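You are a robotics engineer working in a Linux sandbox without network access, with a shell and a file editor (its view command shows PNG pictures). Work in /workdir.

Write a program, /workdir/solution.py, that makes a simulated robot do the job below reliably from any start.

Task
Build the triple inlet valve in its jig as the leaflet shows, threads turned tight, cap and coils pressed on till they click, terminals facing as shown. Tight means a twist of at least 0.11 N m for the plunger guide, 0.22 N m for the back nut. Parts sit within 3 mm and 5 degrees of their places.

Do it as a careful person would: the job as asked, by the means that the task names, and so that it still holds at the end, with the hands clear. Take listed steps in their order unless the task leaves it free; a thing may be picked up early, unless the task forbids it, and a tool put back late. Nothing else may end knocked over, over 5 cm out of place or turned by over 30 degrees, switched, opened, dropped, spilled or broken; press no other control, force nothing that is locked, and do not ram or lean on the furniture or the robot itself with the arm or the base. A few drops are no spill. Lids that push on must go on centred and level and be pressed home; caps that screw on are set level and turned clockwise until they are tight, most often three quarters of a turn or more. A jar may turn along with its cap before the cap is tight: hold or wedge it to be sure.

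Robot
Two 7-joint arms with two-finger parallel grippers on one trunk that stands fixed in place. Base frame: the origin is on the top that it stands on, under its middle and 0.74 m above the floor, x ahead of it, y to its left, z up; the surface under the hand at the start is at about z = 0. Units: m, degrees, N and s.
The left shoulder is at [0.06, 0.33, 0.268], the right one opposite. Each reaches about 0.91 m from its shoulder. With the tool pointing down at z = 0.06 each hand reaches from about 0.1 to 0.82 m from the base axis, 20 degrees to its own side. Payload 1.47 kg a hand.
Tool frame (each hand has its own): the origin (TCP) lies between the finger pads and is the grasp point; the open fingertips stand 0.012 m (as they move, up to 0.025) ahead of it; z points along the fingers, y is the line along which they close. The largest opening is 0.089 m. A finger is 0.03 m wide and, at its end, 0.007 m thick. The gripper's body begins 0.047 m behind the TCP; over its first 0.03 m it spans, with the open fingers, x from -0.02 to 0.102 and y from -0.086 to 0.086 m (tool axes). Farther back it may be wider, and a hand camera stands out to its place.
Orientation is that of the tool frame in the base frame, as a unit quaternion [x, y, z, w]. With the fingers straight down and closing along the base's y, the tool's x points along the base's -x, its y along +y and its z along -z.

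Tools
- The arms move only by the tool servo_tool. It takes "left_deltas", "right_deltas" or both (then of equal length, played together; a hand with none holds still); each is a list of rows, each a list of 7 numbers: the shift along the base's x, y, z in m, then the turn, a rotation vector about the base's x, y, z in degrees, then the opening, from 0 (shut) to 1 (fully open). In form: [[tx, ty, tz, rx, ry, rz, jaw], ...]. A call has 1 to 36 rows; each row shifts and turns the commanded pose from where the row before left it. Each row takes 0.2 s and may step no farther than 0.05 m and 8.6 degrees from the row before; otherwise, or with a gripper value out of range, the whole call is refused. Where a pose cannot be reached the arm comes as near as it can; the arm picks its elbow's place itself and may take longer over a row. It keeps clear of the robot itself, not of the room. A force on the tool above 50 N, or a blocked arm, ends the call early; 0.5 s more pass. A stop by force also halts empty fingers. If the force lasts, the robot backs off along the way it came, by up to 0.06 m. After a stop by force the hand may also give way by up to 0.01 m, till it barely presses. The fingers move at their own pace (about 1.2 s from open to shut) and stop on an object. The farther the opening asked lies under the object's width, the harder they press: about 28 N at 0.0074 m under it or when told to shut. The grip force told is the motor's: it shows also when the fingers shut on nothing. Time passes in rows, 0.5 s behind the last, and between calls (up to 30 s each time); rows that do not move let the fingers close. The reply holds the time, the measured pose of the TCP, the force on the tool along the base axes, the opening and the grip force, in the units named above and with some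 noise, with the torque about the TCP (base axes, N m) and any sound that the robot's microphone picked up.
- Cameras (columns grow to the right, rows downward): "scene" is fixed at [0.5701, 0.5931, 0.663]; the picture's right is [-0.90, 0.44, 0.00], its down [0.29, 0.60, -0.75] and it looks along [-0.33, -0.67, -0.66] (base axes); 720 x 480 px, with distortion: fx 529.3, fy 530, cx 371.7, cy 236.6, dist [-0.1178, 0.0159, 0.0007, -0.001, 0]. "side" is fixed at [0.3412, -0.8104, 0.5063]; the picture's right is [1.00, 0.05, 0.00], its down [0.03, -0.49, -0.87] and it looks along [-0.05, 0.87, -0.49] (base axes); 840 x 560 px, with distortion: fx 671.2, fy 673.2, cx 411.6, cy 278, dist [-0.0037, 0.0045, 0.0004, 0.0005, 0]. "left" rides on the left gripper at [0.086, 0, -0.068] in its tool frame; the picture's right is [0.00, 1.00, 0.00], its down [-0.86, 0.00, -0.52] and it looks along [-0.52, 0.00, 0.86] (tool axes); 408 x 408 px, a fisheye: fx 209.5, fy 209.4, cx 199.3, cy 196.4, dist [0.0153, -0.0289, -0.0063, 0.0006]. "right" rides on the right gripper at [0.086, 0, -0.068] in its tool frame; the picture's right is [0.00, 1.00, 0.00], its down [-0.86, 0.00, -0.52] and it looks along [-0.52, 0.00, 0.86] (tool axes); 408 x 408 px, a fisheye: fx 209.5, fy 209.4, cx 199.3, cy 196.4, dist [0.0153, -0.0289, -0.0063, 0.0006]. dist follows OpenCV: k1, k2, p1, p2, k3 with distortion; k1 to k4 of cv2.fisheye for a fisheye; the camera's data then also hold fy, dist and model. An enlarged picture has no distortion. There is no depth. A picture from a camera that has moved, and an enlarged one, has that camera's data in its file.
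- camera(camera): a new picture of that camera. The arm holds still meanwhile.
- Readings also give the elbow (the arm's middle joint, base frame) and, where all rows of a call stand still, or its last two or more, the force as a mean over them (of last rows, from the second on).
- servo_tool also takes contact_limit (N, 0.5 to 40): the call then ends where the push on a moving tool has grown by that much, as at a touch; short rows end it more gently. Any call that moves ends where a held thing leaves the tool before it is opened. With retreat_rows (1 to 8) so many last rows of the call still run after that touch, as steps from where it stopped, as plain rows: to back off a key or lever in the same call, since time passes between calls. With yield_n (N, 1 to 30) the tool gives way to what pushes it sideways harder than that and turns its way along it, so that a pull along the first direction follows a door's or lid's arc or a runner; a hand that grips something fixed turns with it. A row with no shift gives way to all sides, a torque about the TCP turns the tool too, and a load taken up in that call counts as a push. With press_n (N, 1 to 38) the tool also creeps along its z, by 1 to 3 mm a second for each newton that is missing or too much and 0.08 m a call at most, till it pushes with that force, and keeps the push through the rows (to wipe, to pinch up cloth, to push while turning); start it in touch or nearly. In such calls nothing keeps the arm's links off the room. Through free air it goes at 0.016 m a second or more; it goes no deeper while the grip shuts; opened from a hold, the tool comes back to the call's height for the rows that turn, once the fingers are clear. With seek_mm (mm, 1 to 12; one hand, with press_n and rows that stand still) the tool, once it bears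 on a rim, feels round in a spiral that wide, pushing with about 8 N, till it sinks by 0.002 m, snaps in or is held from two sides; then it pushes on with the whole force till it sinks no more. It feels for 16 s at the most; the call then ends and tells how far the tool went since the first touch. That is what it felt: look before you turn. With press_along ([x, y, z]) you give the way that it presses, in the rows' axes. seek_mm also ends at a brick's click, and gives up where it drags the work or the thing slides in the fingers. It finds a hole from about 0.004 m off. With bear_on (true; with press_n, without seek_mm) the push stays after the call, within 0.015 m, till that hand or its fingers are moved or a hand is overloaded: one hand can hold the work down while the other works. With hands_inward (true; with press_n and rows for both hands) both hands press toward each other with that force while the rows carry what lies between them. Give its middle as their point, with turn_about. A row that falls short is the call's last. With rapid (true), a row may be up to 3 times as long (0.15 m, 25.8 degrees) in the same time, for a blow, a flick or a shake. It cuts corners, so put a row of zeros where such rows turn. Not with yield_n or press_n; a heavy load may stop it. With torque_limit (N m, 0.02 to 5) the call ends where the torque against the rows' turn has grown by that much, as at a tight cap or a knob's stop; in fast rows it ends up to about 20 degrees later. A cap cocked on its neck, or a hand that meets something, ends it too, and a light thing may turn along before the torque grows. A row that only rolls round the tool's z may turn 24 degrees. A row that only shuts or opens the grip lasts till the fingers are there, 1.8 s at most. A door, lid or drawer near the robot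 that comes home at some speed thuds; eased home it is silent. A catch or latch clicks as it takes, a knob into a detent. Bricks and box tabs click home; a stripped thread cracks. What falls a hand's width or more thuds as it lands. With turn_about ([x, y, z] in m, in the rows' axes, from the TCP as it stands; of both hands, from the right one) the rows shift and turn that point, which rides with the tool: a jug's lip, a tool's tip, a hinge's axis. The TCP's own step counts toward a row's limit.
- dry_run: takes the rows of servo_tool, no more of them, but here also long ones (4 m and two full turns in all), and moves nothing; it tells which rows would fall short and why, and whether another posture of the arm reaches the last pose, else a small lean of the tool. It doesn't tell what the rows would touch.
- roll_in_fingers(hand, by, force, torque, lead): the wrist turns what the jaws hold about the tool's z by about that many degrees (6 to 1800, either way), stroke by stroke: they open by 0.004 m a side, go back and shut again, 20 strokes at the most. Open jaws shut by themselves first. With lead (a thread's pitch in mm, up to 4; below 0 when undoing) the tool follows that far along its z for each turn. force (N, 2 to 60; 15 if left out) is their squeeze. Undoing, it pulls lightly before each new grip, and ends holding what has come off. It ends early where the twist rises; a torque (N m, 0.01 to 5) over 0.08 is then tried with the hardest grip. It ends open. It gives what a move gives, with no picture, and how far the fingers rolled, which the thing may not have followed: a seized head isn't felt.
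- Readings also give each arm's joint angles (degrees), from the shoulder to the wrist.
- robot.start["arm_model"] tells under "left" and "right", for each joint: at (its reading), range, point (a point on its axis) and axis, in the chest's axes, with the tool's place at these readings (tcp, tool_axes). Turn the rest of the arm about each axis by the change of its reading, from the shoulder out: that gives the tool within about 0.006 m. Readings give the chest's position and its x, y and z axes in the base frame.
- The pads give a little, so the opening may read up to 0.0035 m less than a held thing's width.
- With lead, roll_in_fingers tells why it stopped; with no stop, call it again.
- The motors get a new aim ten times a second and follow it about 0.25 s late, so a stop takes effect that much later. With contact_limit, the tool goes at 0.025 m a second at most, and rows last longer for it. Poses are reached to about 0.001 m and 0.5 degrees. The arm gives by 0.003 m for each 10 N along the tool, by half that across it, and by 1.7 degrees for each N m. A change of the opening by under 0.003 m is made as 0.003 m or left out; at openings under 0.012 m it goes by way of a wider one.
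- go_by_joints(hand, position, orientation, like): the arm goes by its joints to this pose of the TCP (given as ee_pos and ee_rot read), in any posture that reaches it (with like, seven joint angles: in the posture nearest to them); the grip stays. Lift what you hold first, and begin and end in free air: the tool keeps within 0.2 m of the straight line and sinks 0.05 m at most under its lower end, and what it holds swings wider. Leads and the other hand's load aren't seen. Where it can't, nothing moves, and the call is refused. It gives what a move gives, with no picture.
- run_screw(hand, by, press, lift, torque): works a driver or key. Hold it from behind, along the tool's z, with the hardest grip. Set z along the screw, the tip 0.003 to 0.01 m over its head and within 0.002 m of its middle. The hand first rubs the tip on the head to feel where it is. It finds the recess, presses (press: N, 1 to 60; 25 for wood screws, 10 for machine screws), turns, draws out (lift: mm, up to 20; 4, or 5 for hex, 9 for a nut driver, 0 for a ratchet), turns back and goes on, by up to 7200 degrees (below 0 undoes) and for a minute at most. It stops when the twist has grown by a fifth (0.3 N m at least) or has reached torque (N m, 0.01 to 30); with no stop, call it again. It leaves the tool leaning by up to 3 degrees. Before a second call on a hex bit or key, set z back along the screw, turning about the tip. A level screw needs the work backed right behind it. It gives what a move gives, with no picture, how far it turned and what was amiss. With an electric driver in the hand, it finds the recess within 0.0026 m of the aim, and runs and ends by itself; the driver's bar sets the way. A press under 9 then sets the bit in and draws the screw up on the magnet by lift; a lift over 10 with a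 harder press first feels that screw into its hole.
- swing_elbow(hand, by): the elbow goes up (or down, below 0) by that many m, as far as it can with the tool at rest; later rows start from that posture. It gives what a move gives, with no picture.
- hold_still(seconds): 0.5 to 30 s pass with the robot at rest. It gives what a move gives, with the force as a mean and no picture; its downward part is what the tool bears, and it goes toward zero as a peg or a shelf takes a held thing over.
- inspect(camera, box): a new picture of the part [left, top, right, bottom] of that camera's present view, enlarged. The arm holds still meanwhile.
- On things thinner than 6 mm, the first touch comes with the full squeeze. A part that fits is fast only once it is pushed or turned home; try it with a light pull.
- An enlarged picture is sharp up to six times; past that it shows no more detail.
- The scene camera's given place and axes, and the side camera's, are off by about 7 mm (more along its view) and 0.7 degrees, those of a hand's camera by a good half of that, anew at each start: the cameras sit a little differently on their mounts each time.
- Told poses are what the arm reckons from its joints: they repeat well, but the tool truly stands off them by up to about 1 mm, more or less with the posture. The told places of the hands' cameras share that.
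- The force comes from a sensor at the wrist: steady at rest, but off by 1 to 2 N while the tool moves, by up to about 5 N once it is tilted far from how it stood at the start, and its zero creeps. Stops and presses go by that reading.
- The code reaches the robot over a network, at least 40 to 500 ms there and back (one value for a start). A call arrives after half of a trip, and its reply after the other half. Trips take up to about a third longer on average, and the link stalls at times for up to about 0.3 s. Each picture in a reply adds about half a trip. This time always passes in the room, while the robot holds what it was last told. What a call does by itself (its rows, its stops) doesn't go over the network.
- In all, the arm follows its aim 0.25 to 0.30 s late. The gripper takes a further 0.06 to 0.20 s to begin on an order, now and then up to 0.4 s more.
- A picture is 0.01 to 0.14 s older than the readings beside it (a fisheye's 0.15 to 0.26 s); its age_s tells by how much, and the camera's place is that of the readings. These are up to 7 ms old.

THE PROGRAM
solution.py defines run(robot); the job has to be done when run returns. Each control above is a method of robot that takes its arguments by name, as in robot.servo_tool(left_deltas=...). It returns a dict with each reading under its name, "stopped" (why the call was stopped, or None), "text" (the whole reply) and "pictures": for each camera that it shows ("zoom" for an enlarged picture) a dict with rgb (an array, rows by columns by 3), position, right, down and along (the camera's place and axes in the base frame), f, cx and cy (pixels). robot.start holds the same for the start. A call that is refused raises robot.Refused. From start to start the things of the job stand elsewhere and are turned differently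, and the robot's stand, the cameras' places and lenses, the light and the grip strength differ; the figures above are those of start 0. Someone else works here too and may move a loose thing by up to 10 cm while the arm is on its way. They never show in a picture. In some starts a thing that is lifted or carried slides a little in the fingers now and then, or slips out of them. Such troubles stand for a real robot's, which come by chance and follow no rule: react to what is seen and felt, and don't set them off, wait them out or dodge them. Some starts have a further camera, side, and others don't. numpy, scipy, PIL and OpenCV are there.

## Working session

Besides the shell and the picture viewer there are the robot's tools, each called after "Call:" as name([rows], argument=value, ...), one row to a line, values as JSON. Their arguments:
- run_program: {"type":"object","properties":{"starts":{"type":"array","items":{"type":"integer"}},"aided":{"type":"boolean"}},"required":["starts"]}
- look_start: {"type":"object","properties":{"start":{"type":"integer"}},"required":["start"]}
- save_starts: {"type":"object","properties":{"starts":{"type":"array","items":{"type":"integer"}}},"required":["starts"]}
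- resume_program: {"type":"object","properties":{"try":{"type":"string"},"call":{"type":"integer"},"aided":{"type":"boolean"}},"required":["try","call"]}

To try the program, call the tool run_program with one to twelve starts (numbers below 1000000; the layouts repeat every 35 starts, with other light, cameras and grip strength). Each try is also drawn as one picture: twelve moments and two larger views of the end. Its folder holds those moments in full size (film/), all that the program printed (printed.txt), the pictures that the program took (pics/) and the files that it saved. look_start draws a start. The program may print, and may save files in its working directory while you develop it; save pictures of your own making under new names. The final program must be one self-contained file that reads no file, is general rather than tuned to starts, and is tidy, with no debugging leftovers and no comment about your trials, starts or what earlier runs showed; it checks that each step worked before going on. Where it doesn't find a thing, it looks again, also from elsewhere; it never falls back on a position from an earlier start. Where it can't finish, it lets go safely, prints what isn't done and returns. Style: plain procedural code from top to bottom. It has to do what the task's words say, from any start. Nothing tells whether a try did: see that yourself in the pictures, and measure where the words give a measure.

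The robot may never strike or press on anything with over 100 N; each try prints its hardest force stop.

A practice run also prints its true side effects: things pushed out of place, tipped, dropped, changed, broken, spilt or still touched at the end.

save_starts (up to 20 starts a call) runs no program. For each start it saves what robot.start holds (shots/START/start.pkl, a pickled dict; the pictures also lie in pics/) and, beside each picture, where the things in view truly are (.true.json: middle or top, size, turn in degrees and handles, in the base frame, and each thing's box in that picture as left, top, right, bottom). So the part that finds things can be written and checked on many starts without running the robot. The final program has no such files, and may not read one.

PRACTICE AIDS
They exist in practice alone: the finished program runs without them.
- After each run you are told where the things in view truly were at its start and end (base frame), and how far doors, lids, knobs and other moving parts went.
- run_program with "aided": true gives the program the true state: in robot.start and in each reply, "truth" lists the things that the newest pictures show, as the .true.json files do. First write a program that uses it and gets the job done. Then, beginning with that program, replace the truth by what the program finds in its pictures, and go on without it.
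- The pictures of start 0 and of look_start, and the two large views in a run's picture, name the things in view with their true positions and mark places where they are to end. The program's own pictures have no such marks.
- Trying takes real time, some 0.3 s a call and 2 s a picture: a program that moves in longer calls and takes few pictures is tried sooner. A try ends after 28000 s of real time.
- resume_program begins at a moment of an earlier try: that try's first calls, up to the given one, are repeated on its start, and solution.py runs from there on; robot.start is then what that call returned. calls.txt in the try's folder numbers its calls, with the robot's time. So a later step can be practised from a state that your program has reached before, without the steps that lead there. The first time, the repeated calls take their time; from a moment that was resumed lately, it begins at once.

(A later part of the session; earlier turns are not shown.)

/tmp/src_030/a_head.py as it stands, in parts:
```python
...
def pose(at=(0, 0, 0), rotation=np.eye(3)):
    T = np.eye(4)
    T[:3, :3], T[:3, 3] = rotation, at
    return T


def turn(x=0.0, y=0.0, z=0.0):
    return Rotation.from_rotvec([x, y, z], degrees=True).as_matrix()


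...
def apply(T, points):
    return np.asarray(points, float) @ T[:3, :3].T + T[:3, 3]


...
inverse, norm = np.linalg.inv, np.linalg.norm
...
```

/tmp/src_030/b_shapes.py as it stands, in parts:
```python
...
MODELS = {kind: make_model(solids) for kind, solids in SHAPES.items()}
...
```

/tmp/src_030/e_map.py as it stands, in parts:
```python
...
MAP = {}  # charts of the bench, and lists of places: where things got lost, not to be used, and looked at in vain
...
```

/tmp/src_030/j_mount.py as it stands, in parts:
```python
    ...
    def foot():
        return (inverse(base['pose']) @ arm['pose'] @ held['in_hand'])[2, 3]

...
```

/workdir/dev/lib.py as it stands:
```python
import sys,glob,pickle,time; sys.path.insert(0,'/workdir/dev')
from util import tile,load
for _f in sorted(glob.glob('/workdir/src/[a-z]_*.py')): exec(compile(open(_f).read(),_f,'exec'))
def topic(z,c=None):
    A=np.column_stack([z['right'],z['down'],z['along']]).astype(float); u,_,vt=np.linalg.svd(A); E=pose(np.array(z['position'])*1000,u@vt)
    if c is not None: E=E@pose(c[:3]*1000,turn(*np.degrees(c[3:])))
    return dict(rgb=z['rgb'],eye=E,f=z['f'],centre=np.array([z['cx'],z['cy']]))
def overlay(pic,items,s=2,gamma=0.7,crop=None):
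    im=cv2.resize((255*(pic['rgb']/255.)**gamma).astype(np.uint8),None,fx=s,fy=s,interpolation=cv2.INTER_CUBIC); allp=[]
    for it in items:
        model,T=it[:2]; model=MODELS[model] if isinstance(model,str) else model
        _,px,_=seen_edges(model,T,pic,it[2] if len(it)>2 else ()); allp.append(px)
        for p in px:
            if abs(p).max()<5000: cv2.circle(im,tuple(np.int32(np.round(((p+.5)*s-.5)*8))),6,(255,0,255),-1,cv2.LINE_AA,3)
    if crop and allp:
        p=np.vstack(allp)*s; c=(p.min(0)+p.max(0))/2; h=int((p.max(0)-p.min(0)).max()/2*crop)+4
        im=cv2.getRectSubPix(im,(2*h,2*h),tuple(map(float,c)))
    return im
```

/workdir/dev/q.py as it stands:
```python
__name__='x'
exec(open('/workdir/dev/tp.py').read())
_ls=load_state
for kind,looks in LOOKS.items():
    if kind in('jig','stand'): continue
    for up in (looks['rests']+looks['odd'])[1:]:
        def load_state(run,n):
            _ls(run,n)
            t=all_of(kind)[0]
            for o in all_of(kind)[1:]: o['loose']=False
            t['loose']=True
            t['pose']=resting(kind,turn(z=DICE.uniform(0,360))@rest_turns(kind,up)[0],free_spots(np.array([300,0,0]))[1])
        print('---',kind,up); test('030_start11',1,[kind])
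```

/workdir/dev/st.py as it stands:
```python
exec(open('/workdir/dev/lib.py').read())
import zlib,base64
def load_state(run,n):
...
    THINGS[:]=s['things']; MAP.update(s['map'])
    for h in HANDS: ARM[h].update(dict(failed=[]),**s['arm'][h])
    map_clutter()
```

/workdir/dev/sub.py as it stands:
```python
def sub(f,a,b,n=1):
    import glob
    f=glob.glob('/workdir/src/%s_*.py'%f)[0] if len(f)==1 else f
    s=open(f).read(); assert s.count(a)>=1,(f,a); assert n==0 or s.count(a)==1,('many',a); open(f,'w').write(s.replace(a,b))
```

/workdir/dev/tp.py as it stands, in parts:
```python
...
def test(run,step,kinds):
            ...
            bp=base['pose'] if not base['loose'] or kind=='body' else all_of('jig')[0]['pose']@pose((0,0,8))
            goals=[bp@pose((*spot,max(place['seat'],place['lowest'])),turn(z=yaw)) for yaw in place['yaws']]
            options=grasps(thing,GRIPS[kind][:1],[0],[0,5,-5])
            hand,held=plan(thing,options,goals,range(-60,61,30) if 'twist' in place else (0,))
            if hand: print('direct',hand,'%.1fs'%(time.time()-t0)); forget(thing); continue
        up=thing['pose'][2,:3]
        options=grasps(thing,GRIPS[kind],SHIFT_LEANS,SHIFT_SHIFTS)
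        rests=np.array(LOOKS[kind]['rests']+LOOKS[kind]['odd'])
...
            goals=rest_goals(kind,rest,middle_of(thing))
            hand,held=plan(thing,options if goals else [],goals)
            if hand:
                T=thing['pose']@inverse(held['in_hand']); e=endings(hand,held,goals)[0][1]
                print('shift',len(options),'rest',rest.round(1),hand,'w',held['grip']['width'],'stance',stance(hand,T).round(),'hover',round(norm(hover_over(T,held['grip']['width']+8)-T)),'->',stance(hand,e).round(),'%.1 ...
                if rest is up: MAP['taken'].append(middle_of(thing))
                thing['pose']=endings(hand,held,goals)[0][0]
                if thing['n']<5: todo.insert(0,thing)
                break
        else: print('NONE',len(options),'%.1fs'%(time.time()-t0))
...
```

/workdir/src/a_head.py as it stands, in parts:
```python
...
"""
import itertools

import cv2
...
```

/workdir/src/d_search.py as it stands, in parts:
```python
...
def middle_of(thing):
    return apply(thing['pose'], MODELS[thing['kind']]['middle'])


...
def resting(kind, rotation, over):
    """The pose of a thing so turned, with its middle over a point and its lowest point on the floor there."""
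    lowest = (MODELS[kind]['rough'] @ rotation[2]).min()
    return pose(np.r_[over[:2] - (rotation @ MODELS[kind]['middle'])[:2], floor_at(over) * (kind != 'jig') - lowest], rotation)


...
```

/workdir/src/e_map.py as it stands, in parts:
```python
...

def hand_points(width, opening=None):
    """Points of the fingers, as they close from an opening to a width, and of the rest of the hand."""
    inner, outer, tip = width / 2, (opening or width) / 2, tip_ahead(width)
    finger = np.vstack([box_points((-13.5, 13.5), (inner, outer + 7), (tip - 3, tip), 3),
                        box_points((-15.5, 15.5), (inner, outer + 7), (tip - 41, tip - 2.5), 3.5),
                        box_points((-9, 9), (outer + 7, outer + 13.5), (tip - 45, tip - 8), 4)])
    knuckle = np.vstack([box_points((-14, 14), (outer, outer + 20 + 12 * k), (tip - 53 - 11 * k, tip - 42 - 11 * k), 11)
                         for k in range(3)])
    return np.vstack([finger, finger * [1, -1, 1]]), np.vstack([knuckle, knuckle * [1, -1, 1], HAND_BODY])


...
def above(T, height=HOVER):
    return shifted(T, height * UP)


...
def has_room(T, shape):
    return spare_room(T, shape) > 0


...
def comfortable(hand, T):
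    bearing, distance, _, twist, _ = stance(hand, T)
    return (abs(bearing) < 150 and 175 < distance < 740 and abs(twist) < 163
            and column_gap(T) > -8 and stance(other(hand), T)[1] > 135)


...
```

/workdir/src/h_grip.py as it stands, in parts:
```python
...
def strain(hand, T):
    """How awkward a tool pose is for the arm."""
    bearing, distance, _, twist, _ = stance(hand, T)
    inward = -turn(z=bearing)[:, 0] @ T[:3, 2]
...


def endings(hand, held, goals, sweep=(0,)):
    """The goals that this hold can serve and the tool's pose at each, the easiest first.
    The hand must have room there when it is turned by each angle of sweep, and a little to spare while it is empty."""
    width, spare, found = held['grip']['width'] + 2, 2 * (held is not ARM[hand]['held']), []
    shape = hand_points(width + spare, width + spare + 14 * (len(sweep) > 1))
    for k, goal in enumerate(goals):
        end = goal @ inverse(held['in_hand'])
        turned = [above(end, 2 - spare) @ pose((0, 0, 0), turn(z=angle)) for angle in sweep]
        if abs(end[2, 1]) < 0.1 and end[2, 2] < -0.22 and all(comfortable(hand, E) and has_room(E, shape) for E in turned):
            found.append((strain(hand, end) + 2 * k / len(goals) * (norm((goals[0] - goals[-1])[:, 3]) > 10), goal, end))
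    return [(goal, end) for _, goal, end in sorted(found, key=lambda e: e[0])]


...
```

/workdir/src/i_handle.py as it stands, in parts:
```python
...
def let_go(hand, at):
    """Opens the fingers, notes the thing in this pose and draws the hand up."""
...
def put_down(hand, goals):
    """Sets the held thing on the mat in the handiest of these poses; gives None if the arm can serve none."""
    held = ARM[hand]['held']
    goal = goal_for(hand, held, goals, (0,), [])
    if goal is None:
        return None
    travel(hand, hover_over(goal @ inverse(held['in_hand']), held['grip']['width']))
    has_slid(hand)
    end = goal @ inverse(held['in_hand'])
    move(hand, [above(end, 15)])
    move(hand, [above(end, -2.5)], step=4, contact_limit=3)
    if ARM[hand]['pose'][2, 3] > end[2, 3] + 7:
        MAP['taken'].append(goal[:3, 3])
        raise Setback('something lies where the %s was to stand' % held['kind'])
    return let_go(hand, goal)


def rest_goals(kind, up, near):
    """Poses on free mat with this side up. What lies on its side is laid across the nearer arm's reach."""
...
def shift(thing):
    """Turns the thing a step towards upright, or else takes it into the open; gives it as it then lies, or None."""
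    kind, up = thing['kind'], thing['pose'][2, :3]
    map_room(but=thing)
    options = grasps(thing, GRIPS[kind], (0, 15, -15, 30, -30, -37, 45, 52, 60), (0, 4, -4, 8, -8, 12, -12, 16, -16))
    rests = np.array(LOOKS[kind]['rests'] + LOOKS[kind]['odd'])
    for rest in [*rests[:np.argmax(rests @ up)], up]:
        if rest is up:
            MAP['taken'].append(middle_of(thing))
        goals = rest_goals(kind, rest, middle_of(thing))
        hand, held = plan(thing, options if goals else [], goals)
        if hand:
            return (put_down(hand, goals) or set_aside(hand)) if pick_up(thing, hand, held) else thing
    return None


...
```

```bash
cd /workdir; cat > /tmp/ed11.py <<'EOF'
exec(open('/workdir/dev/sub.py').read())
sub('a', "import itertools\n", "import functools\nimport itertools\n")
sub('e', "def hand_points(width, opening=None):", "@functools.lru_cache(200)\ndef hand_points(width, opening=None):")
sub('h', '''    for k, goal in enumerate(goals):
        end = goal @ inverse(held['in_hand'])
        turned = [above(end, 2 - spare) @ pose((0, 0, 0), turn(z=angle)) for angle in sweep]
        if abs(end[2, 1]) < 0.1 and end[2, 2] < -0.22 and all(comfortable(hand, E) and has_room(E, shape) for E in turned):
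            found.append((strain(hand, end) + 2 * k / len(goals) * (norm((goals[0] - goals[-1])[:, 3]) > 10), goal, end))
''', '''    ends = np.reshape(goals, (-1, 4, 4)) @ inverse(held['in_hand'])
    lowest = (ends[:, 2, :3] @ shape[0].T).min(1) + ends[:, 2, 3] + 2 - spare
    for k in np.flatnonzero((abs(ends[:, 2, 1]) < 0.1) & (ends[:, 2, 2] < -0.22) & (lowest > 1.2)):
        turned = [above(ends[k], 2 - spare) @ pose((0, 0, 0), turn(z=angle)) for angle in sweep]
        if all(comfortable(hand, E) and has_room(E, shape) for E in turned):
            found.append((strain(hand, ends[k]) + 2 * k / len(goals) * (norm((goals[0] - goals[-1])[:, 3]) > 10), goals[k], ends[k]))
''')
sub('i', '''    for rest in [*rests[:np.argmax(rests @ up)], up]:
        if rest is up:
            MAP['taken'].append(middle_of(thing))
        goals = rest_goals(kind, rest, middle_of(thing))
''', '''    gaps = (0,) if kind in ('body', 'plunger', 'guide') else (0, 4, 8)
    for rest, gap in [*itertools.product(rests[:np.argmax(rests @ up)], gaps), (up, 0)]:
        if rest is up:
            MAP['taken'].append(middle_of(thing))
        goals = [above(goal, gap) for goal in rest_goals(kind, rest, middle_of(thing))]
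''')
sub('i', "gives it as it then lies, or None.\"\"\"", "gives it as it then lies, or None.\n    A squat thing may be let go with a small gap under it, where the fingertips reach lower than its foot.\"\"\"")
sub('i', "(0, 15, -15, 30, -30, -37, 45, 52, 60)", "(0, 15, -15, 30, -30, 38, -37, 45, 52, 60)")
sub('i', "    return let_go(hand, goal)", "    return let_go(hand, resting(held['kind'], goal[:3, :3], apply(goal, MODELS[held['kind']]['middle'])))")
EOF
python3 /tmp/ed11.py; python3 - <<'EOF'
s=open('/workdir/dev/tp.py').read()
s=s.replace("for rest in [*rests[:np.argmax(rests@up)],up]:","for rest,gap in [*itertools.product(rests[:np.argmax(rests@up)],(0,) if kind in ('body','plunger','guide') else (0,4,8)),(up,0)]:")
s=s.replace("goals=rest_goals(kind,rest,middle_of(thing))","goals=[above(g,gap) for g in rest_goals(kind,rest,middle_of(thing))]")
s=s.replace("'rest',rest.round(1),","'rest',rest.round(1),'gap',gap,").replace("thing['pose']=endings(hand,held,goals)[0][0]","thing['pose']=above(endings(hand,held,goals)[0][0],-gap)")
open('/workdir/dev/tp.py','w').write(s)
EOF
python3 dev/q.py 2>&1 | sed 's/030_start11 //; s/stance//; s/hover//' | grep -v direct | cut -c1-150
```

```text
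--- body (0.925, 0, 0.38)
body [332. 204.  42.] up 0.38 shift 224 rest [0. 0. 1.] gap 0 left w 29.8  [-26. 293.  84.  30.   0.]  55 -> [  33.  258.   39. -110.   68.] 0.5s
--- body (1, 0, 0)
body [332. 204.  42.] up 0.00 shift 216 rest [0. 0. 1.] gap 0 left w 29.8  [-35. 348.  84. -45. -15.]  55 -> [  6. 274.  44. -75.  75.] 0.6s
--- body (-1, 0, 0)
body [332. 204.  43.] up 0.00 shift 81 rest [0. 0. 1.] gap 0 left w 29.8  [  1. 313.  30.  72. -30.]  54 -> [-30. 266.  46. -97.  60.] 0.6s
--- body (0.345, 0, -0.939)
body [332. 204.  24.] up -0.94 shift 92 rest [0.9 0.  0.4] gap 0 left w 29.8  [-24. 395.  44.   4. -15.]  55 -> [ -18.  285.   75. -110.   77.] 3.8s
body [172.  40.  42.] up 0.38 shift 219 rest [0. 0. 1.] gap 0 left w 29.8  [-68. 307.  84. -61.   0.]  55 -> [  29.  281.   39. -113.   68.] 0.6s
--- bracket (0, 0.94, 0.34)
bracket [332. 204.  39.] up 0.34 shift 146 rest [0. 0. 1.] gap 0 left w 36  [ 10. 233.  48. -85.  38.]  53 -> [-46. 324.  29.  73. -32.] 0.3s
--- bracket (0, -0.94, 0.34)
bracket [332. 204.  39.] up 0.34 shift 139 rest [0. 0. 1.] gap 0 right w 36  [ 57. 438.  48.  22.  38.]  53 -> [  5. 399.  29. -80. -32.] 0.3s
--- bracket (0, 0, -1)
bracket [332. 204.   5.] up -1.00 shift 64 rest [0.  0.9 0.3] gap 4 right w 36  [  49.  532.   29. -109.  -37.]  53 -> [-16. 347.  41.  99.  73.] 0.6s
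bracket [ 424. -172.   39.] up 0.34 shift 146 rest [0. 0. 1.] gap 0 right w 36  [ 40. 502.  49.  43. -37.]  53 -> [  5. 330.  29.  69.  33.] 0.4s
--- coil (-1, 0, 0)
coil [332. 204.  21.] up 0.00 shift 258 rest [0. 0. 1.] gap 0 left w 31  [-57. 249.  29. -92. -37.]  53 -> [ -30.  280.   28. -101.   53.] 0.6s
--- coil (0, 0, -1)
coil [332. 204.  13.] up -1.00 shift 360 rest [-1.  0.  0.] gap 0 left w 31  [ -2. 229.  29. 112. -30.]  54 -> [ -26.  305.   27. -110.   60.] 1.0s
coil [172.  40.  21.] up 0.00 shift 214 rest [-1.  0.  0.] gap 0 right w 31  [ 73. 387.  30. -29.  -0.]  55 -> [ 74. 382.  30. -31.  -0.] 1.1s
coil [168.  36.  21.] up 0.00 shift 221 rest [-1.  0.  0.] gap 0 right w 31  [ 74. 382.  30. -31.  -0.]  55 -> [ -1. 348.  30. -62.  -0.] 0.9s
coil [ 408. -336.   21.] up 0.00 shift 272 rest [0. 0. 1.] gap 0 right w 31  [ 26. 308.  31.  91. -37.]  53 -> [-36. 292.  28.  92.  53.] 0.5s
--- coil (0, 1, 0)
coil [332. 204.  16.] up 0.00 shift 95 rest [-1.  0.  0.] gap 0 right w 26.5  [ 74. 632.  30.  69. -30.]  54 -> [  9. 232.  27.  39.  60.] 0.5s
coil [ 440. -132.   21.] up 0.00 shift 139 rest [0. 0. 1.] gap 0 right w 31  [ 56. 408.  39. -99.  52.]  52 -> [-28. 368.  33. -70. -38.] 1.0s
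--- coil (0, -1, 0)
coil [332. 204.  16.] up 0.00 shift 130 rest [-1.  0.  0.] gap 0 left w 26.5  [ -1. 246.  30. 102. -30.]  54 -> [-71. 482.  27.  69.  60.] 0.5s
coil [ 440. -132.   21.] up 0.00 shift 185 rest [0. 0. 1.] gap 0 right w 31  [  6. 377.  29. -98. -37.]  53 -> [ 43. 294.  28.  80.  53.] 0.4s
--- cap (1, 0, 0)
cap [332. 204.  16.] up 0.00 shift 130 rest [1. 0. 0.] gap 0 left w 31  [-25. 300.  30.  70.   0.]  55 -> [-69. 311.  30.  64.   0.] 1.5s
cap [172.  40.  15.] up 0.00 shift 53 rest [1. 0. 0.] gap 0 right w 31  [ 73. 386.  30. -78.  -0.]  55 -> [ 74. 381.  30. -34.   0.] 2.1s
cap [168.  36.  16.] up 0.00 shift 88 rest [0. 0. 1.] gap 0 left w 31  [-39. 302.  29.  79. -37.]  53 -> [-47. 241.  27. -63.  53.] 0.3s
--- cap (0, 0, -1)
cap [332. 204.   9.] up -1.00 shift 1969 rest [1. 0. 0.] gap 0 left w 31  [ -3. 348.  29.  58. -30.]  39 -> [  23.  282.   28. -109.   60.] 5.3s
cap [336. 212.  16.] up 0.00 shift 161 rest [0. 0. 1.] gap 0 left w 31  [-42. 385.  29. -44. -30.]  54 -> [ -27.  306.   29. -110.   60.] 0.4s
--- limiter (1, 0, 0)
limiter [332. 204.   9.] up 0.00 shift 81 rest [1. 0. 0.] gap 0 left w 18  [-25. 299.  26.  -7.  -0.]  55 -> [-69. 311.  26.  65.  -0.] 0.7s
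limiter [172.  40.   9.] up 0.00 shift 41 rest [1. 0. 0.] gap 0 right w 18  [ 73. 387.  26. -77.  -0.]  55 -> [ 74. 381.  26. -39.  -0.] 0.9s
limiter [168.  36.   9.] up 0.00 shift 56 rest [0. 0. 1.] gap 8 left w 18  [-40. 314.  29.  75. -37.]  53 -> [-43. 272.  28. -76.  53.] 0.7s
--- nut (1, 0, 0)
nut [332. 204.  19.] up 0.00 shift 118 rest [1. 0. 0.] gap 0 left w 37.4  [-25. 300.  33.  70.   0.]  55 -> [-69. 311.  33. -63.   0.] 1.0s
nut [172.  40.  19.] up 0.00 shift 98 rest [1. 0. 0.] gap 0 right w 37.4  [ 73. 387.  33. -25.  -0.]  55 -> [ 74. 382.  33. -38.   0.] 0.9s
nut [168.  36.  19.] up 0.00 shift 74 rest [1. 0. 0.] gap 0 right w 37.4  [ 74. 382.  33. -38.   0.]  55 -> [ -1. 348.  33.  65.   0.] 0.6s
nut [ 408. -336.   19.] up 0.00 shift 134 rest [0. 0. 1.] gap 0 right w 37.4  [-30. 315.  29. -87. -37.]  53 -> [ 34. 302.  27. -95.  53.] 0.3s
--- guide (1, 0, 0)
guide [332. 204.  15.] up 0.00 shift 305 rest [0. 0. 1.] gap 0 left w 12.9  [-14. 357.  30.  42. -15.]  55 -> [  28.  269.   47. -109.   75.] 0.6s
--- guide (0.96, 0, -0.28)
guide [332. 204.  12.] up -0.28 shift 241 rest [1. 0. 0.] gap 0 left w 30.6  [-27. 291.  31.  51.   0.]  55 -> [-53. 303.  30. -93.  16.] 1.0s
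guide [172.  40.  15.] up 0.00 shift 225 rest [1. 0. 0.] gap 0 right w 12.9  [ 74. 377.  30. -40.  -0.]  55 -> [ 74. 370.  30. -26.  -0.] 0.8s
guide [168.  36.  15.] up 0.00 shift 254 rest [1. 0. 0.] gap 0 left w 12.9  [-72. 319.  30. -60.   0.]  55 -> [-23. 306.  30.  60.   0.] 0.9s
guide [332. 204.  15.] up 0.00 shift 300 rest [0. 0. 1.] gap 0 left w 12.9  [-12. 348.  30.  50. -15.]  40 -> [-39. 223.  47. -70.  75.] 0.7s
--- filter (1, 0, 0)
filter [332. 204.   9.] up 0.00 shift 113 rest [0. 0. 1.] gap 4 right w 18  [ 49. 437.  27.  45.  52.]  52 -> [  48.  311.   32. -104.  -38.] 0.8s
--- filter (0, 1, 0)
filter [332. 204.   9.] up 0.00 shift 101 rest [0. 0. 1.] gap 4 left w 18  [ -2. 338.  30.  62. -30.]  54 -> [ -25.  306.   28. -111.   60.] 0.5s
--- filter (0.7, 0.7, 0)
filter [332. 204.   9.] up 0.00 shift 80 rest [0. 0. 1.] gap 4 right w 18  [ 76. 600.  30.  83. -30.]  54 -> [ 42. 494.  28.  71.  60.] 0.6s
--- filter (0.7, -0.7, 0)
filter [332. 204.   9.] up 0.00 shift 123 rest [0. 0. 1.] gap 4 left w 18  [-42. 385.  30. -42. -30.]  54 -> [ -23.  262.   28. -102.   60.] 0.7s
--- diaphragm (1, 0, 0)
diaphragm [332. 204.   9.] up 0.00 shift 105 rest [0. 0. 1.] gap 8 right w 13  [ 47. 446.  27.  51.  52.]  52 -> [-26. 390.  33. -63. -38.] 0.8s
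--- diaphragm (0.96, 0, -0.28)
diaphragm [332. 204.   8.] up -0.28 shift 84 rest [1. 0. 0.] gap 0 left w 18.1  [-30. 358.  29. -24. -15.]  55 -> [-70. 308.  30.  69.   1.] 0.5s
diaphragm [172.  40.   9.] up 0.00 shift 39 rest [1. 0. 0.] gap 0 right w 18.1  [ 74. 386.  26. -75.   0.]  55 -> [ 74. 379.  26. -43.   0.] 0.7s
diaphragm [168.  36.   9.] up 0.00 shift 54 rest [0. 0. 1.] gap 8 left w 13  [-41. 323.  32.  72. -37.]  53 -> [-41. 298.  28. -85.  53.] 0.6s
--- diaphragm (0, 0, -1)
diaphragm [332. 204.   6.] up -1.00 shift 1564 rest [1. 0. 0.] gap 4 left w 18.1  [  5. 320.  29.  68. -37.]  53 -> [ -28.  306.   28. -109.   53.] 8.
diaphragm [172.  40.   9.] up 0.00 shift 61 rest [1. 0. 0.] gap 0 right w 18.1  [ 73. 390.  26. -30.   0.]  55 -> [ 73. 385.  26. -35.   0.] 0.5s
diaphragm [168.  36.   9.] up 0.00 shift 54 rest [1. 0. 0.] gap 0 right w 18.1  [ 73. 385.  26. -35.   0.]  55 -> [ -0. 349.  26.  73.   0.] 0.5s
diaphragm [ 408. -336.    9.] up 0.00 shift 104 rest [0. 0. 1.] gap 4 right w 13  [-39. 358.  26. 111.  60.]  46 -> [ 20. 382.  31.  65. -30.] 0.6s
--- plunger (1, 0, 0)
plunger [332. 204.   4.] up 0.00 NONE 83 0.2s
```

```bash
cd /workdir; wc -l src/*; cat dev/q.py; cat dev/st.py; cat dev/sub.py
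```

```text
   53 src/a_head.py
  139 src/b_shapes.py
  200 src/c_vision.py
  200 src/d_search.py
  176 src/e_map.py
  236 src/f_arm.py
   85 src/g_survey.py
  116 src/h_grip.py
  204 src/i_handle.py
  168 src/j_mount.py
   86 src/z_run.py
 1663 total
__name__='x'
exec(open('/workdir/dev/tp.py').read())
_ls=load_state
for kind,looks in LOOKS.items():
    if kind in('jig','stand'): continue
    for up in (looks['rests']+looks['odd'])[1:]:
        def load_state(run,n):
            _ls(run,n)
            t=all_of(kind)[0]
            for o in all_of(kind)[1:]: o['loose']=False
            t['loose']=True
            t['pose']=resting(kind,turn(z=DICE.uniform(0,360))@rest_turns(kind,up)[0],free_spots(np.array([300,0,0]))[1])
        print('---',kind,up); test('030_start11',1,[kind])
exec(open('/workdir/dev/lib.py').read())
import zlib,base64
def load_state(run,n):
    s=pickle.loads(zlib.decompress(base64.b85decode(open(sorted(glob.glob(f'/workdir/runs/{run}*'))[0]+f'/state_{n}.txt').read().split(' ',1)[1])))
    THINGS[:]=s['things']; MAP.update(s['map'])
    for h in HANDS: ARM[h].update(dict(failed=[]),**s['arm'][h])
    map_clutter()
def sub(f,a,b,n=1):
    import glob
    f=glob.glob('/workdir/src/%s_*.py'%f)[0] if len(f)==1 else f
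    s=open(f).read(); assert s.count(a)>=1,(f,a); assert n==0 or s.count(a)==1,('many',a); open(f,'w').write(s.replace(a,b))
```

```bash
cd /workdir; cat src/h_grip.py
```

```text
# ---------------------------------------------------------------- choosing a grip

def grip_at(span, width, tip, across=None, x=0.0, give=9.0):
    """span: the heights between which the pads touch; tip: the height of the fingertips; across: the way the jaws
    close, None if any way round will do; give: how far under the width they are told to close."""
    return dict(line=np.array([(x, 0, z) for z in np.arange(*span, 0.5)]), width=width, tip=tip, across=across, give=give)


# The first grip of each kind is the one to mount it with; the others only serve to move it.
GRIPS = {
    'body': [grip_at((24, 44), 29.8, 28, (0, 1, 0), INLET), grip_at((46, 61), 25.2, 46.5, None, INLET)],
    'bracket': [grip_at((0, 9), 36, 2.2, (1, 0, 0))],
    'nut': [grip_at((0, 9.3), 37.4, 2.5)],
    'limiter': [grip_at((1, 10), 18, 5.5)],
    'filter': [grip_at((2, 14), 18, 8)],
    'cap': [grip_at((0, 17), 31, 7)],
    'diaphragm': [grip_at((5.5, 13), 13, 7.5, give=3), grip_at((0.5, 5), 18.1, 1.5, give=3)],
    'plunger': [grip_at((1, 21), 8, 10)],
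    'guide': [grip_at((19, 46), 12.9, 23), grip_at((1, 17), 30.6, 4), grip_at((21.5, 26), 49, 0, (0, 0, 1))],
    'coil': [grip_at((0, 26.5), 31, 11, (0, 1, 0)), grip_at((11, 15.5), 26.5, 0, (0, 0, 1))]
            + [grip_at((2, 25), 41.5, 11, (x, 0.87, 0), give=19) for x in (0.5, -0.5)],
}


def grasps(thing, grips, leans, shifts):
    """Tool poses that have room to take the thing, each as deep as it can be, with a cost and its grip."""
    P, model, found = thing['pose'], MODELS[thing['kind']], []
    for order, grip in enumerate(grips):
        line, tip, shape = apply(P, grip['line']), tip_ahead(grip['width']), hand_points(grip['width'], grip['width'] + 8)
        pads, wide = np.vstack(hand_points(grip['width'] + 3)), hand_points(grip['width'], grip['width'] + 16)
        across = P[:3, :3] @ grip['across'] if grip['across'] else np.cross(P[:3, 2], UP)
        headings = np.degrees(np.arctan2(across[1], across[0])) + np.array([90, 270] if abs(across[2]) < 0.3 else [])
        if abs(P[2, 2]) > 0.9 and not grip['across']:
            headings = np.arange(0, 360, 10) + DICE.uniform(0, 10)
        deepest = line.mean(0) - UP * (grip['line'][:, 2].mean() - grip['tip'] if P[2, 2] > 0.9 else 10)
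        for heading, lean, shift in itertools.product(headings, leans, shifts):
            R = down(heading, lean)
            lowest = pose(deepest + shift * turn(z=heading)[:, 0] - tip * R[:, 2], R)
            for rise in np.arange(max(0.0, 0.01 - spare_room(lowest, shape)), 22, 1.0):
                T = above(lowest, rise)
                q = apply(inverse(T), line)
                touch = 0.5 * ((abs(q[:, 0]) < 13.5) & (q[:, 2] < tip)).sum()
                if touch > 3.4 and not colour_at(model, apply(inverse(P) @ T, pads)).any() and has_room(T, shape):
                    found.append((order + (not has_room(T, wide)) + abs(lean) / 40 + abs(shift) / 6 + 6 / touch + rise / 10, T, grip))
                    break
    return found


def strain(hand, T):
    """How awkward a tool pose is for the arm."""
    bearing, distance, _, twist, _ = stance(hand, T)
    inward = -turn(z=bearing)[:, 0] @ T[:3, 2]
    return (((distance - 400) / 200) ** 2 + (twist / 120) ** 2 + (bearing / 110) ** 2 + 3 * inward ** 2 + 6 * max(0, inward - 0.3)
            + (max(0, 25 - column_gap(T)) + max(0, 225 - distance) + max(0, 205 - stance(other(hand), T)[1])) / 10)


def endings(hand, held, goals, sweep=(0,)):
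    """The goals that this hold can serve and the tool's pose at each, the easiest first.
    The hand must have room there when it is turned by each angle of sweep, and a little to spare while it is empty."""
    width, spare, found = held['grip']['width'] + 2, 2 * (held is not ARM[hand]['held']), []
    shape = hand_points(width + spare, width + spare + 14 * (len(sweep) > 1))
    ends = np.reshape(goals, (-1, 4, 4)) @ inverse(held['in_hand'])
    lowest = (ends[:, 2, :3] @ shape[0].T).min(1) + ends[:, 2, 3] + 2 - spare
    for k in np.flatnonzero((abs(ends[:, 2, 1]) < 0.1) & (ends[:, 2, 2] < -0.22) & (lowest > 1.2)):
        turned = [above(ends[k], 2 - spare) @ pose((0, 0, 0), turn(z=angle)) for angle in sweep]
        if all(comfortable(hand, E) and has_room(E, shape) for E in turned):
            found.append((strain(hand, ends[k]) + 2 * k / len(goals) * (norm((goals[0] - goals[-1])[:, 3]) > 10), goals[k], ends[k]))
    return [(goal, end) for _, goal, end in sorted(found, key=lambda e: e[0])]


def can_reach(hand, T, width, refused):
    """Asks whether the arm can come down to a tool pose with this opening, unless it has refused one much like it."""
    traits, hover = np.r_[stance(hand, T), min(column_gap(T), 25)], hover_over(T, width)
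    if (norm(hover - T) < 35 or len(refused) > 60 or any((abs(traits - known) < (8, 15, 50, 30, 6, 4)).all() for known in refused)
            or any((abs(traits[:5] - known) < (5, 15, 15, 80, 6)).all() for known in ARM[hand]['failed'])):
        return False
    park(other(hand))
    if way_to(hand, hover, [above(T, CLEAR), T], width):
        return True
    refused.append(traits)
    return False


def goal_for(hand, held, goals, sweep, refused):
    return next((goal for goal, end in endings(hand, held, goals, sweep) if can_reach(hand, end, held['grip']['width'], refused)), None)


def plan(thing, options, goals, sweep=(0,)):
    """Chooses a hand and one of the grasps that can serve a goal; after a setback it is readier to try another."""
    picks = [(cost + strain(hand, T) + ((norm(goals[0][:2, 3] - SHOULDER[hand]) - 400) / 200) ** 2
              + DICE.uniform(0, LINK['setbacks']), hand, T, grip)
             for cost, T, grip in options for hand in HANDS if comfortable(hand, T)]
    refused = dict(left=[], right=[])
    for _, hand, T, grip in sorted(picks, key=lambda p: p[0]):
        if thing['pose'][2, 2] < -0.9 and not LOOKS[thing['kind']]['spin']:
            thing['pose'] = resting(thing['kind'], down(np.degrees(np.arctan2(-T[1, 2], -T[0, 2]))), middle_of(thing))
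        held = dict(kind=thing['kind'], in_hand=inverse(T) @ thing['pose'], grip=grip, share=0.0, home=thing['pose'])
        if (endings(hand, held, goals, sweep) and can_reach(hand, T, grip['width'] + 8, refused[hand])
                and goal_for(hand, held, goals, sweep, refused[hand]) is not None):
            return hand, held
    return None, None


def free_spots(near):
    """Places on the mat with room all round, the handiest first."""
    ground, jig = GROUND[::2, ::2], all_of('jig')[0]['pose'][:3, 3]
    free = MAP['tight'][::2 * CELL, ::2 * CELL] < 1
    for point in MAP['taken']:
        free &= norm((ground - point)[..., :2], axis=-1) > 20
    room = ndimage.distance_transform_edt(free) * 2 * CELL
    handy = np.min([abs(norm(ground[..., :2] - s, axis=-1) - 380) for s in SHOULDER.values()], 0)
    merit = np.minimum(room, 85) - 0.1 * handy - 0.05 * norm(ground - near, axis=-1) - 0.08 * norm(ground - jig, axis=-1)
    peaks = (merit == ndimage.maximum_filter(merit, 25)) & (room > 40) & (ground[..., 0] > 120)
    return ground[peaks][np.argsort(-merit[peaks])[:6]]
```

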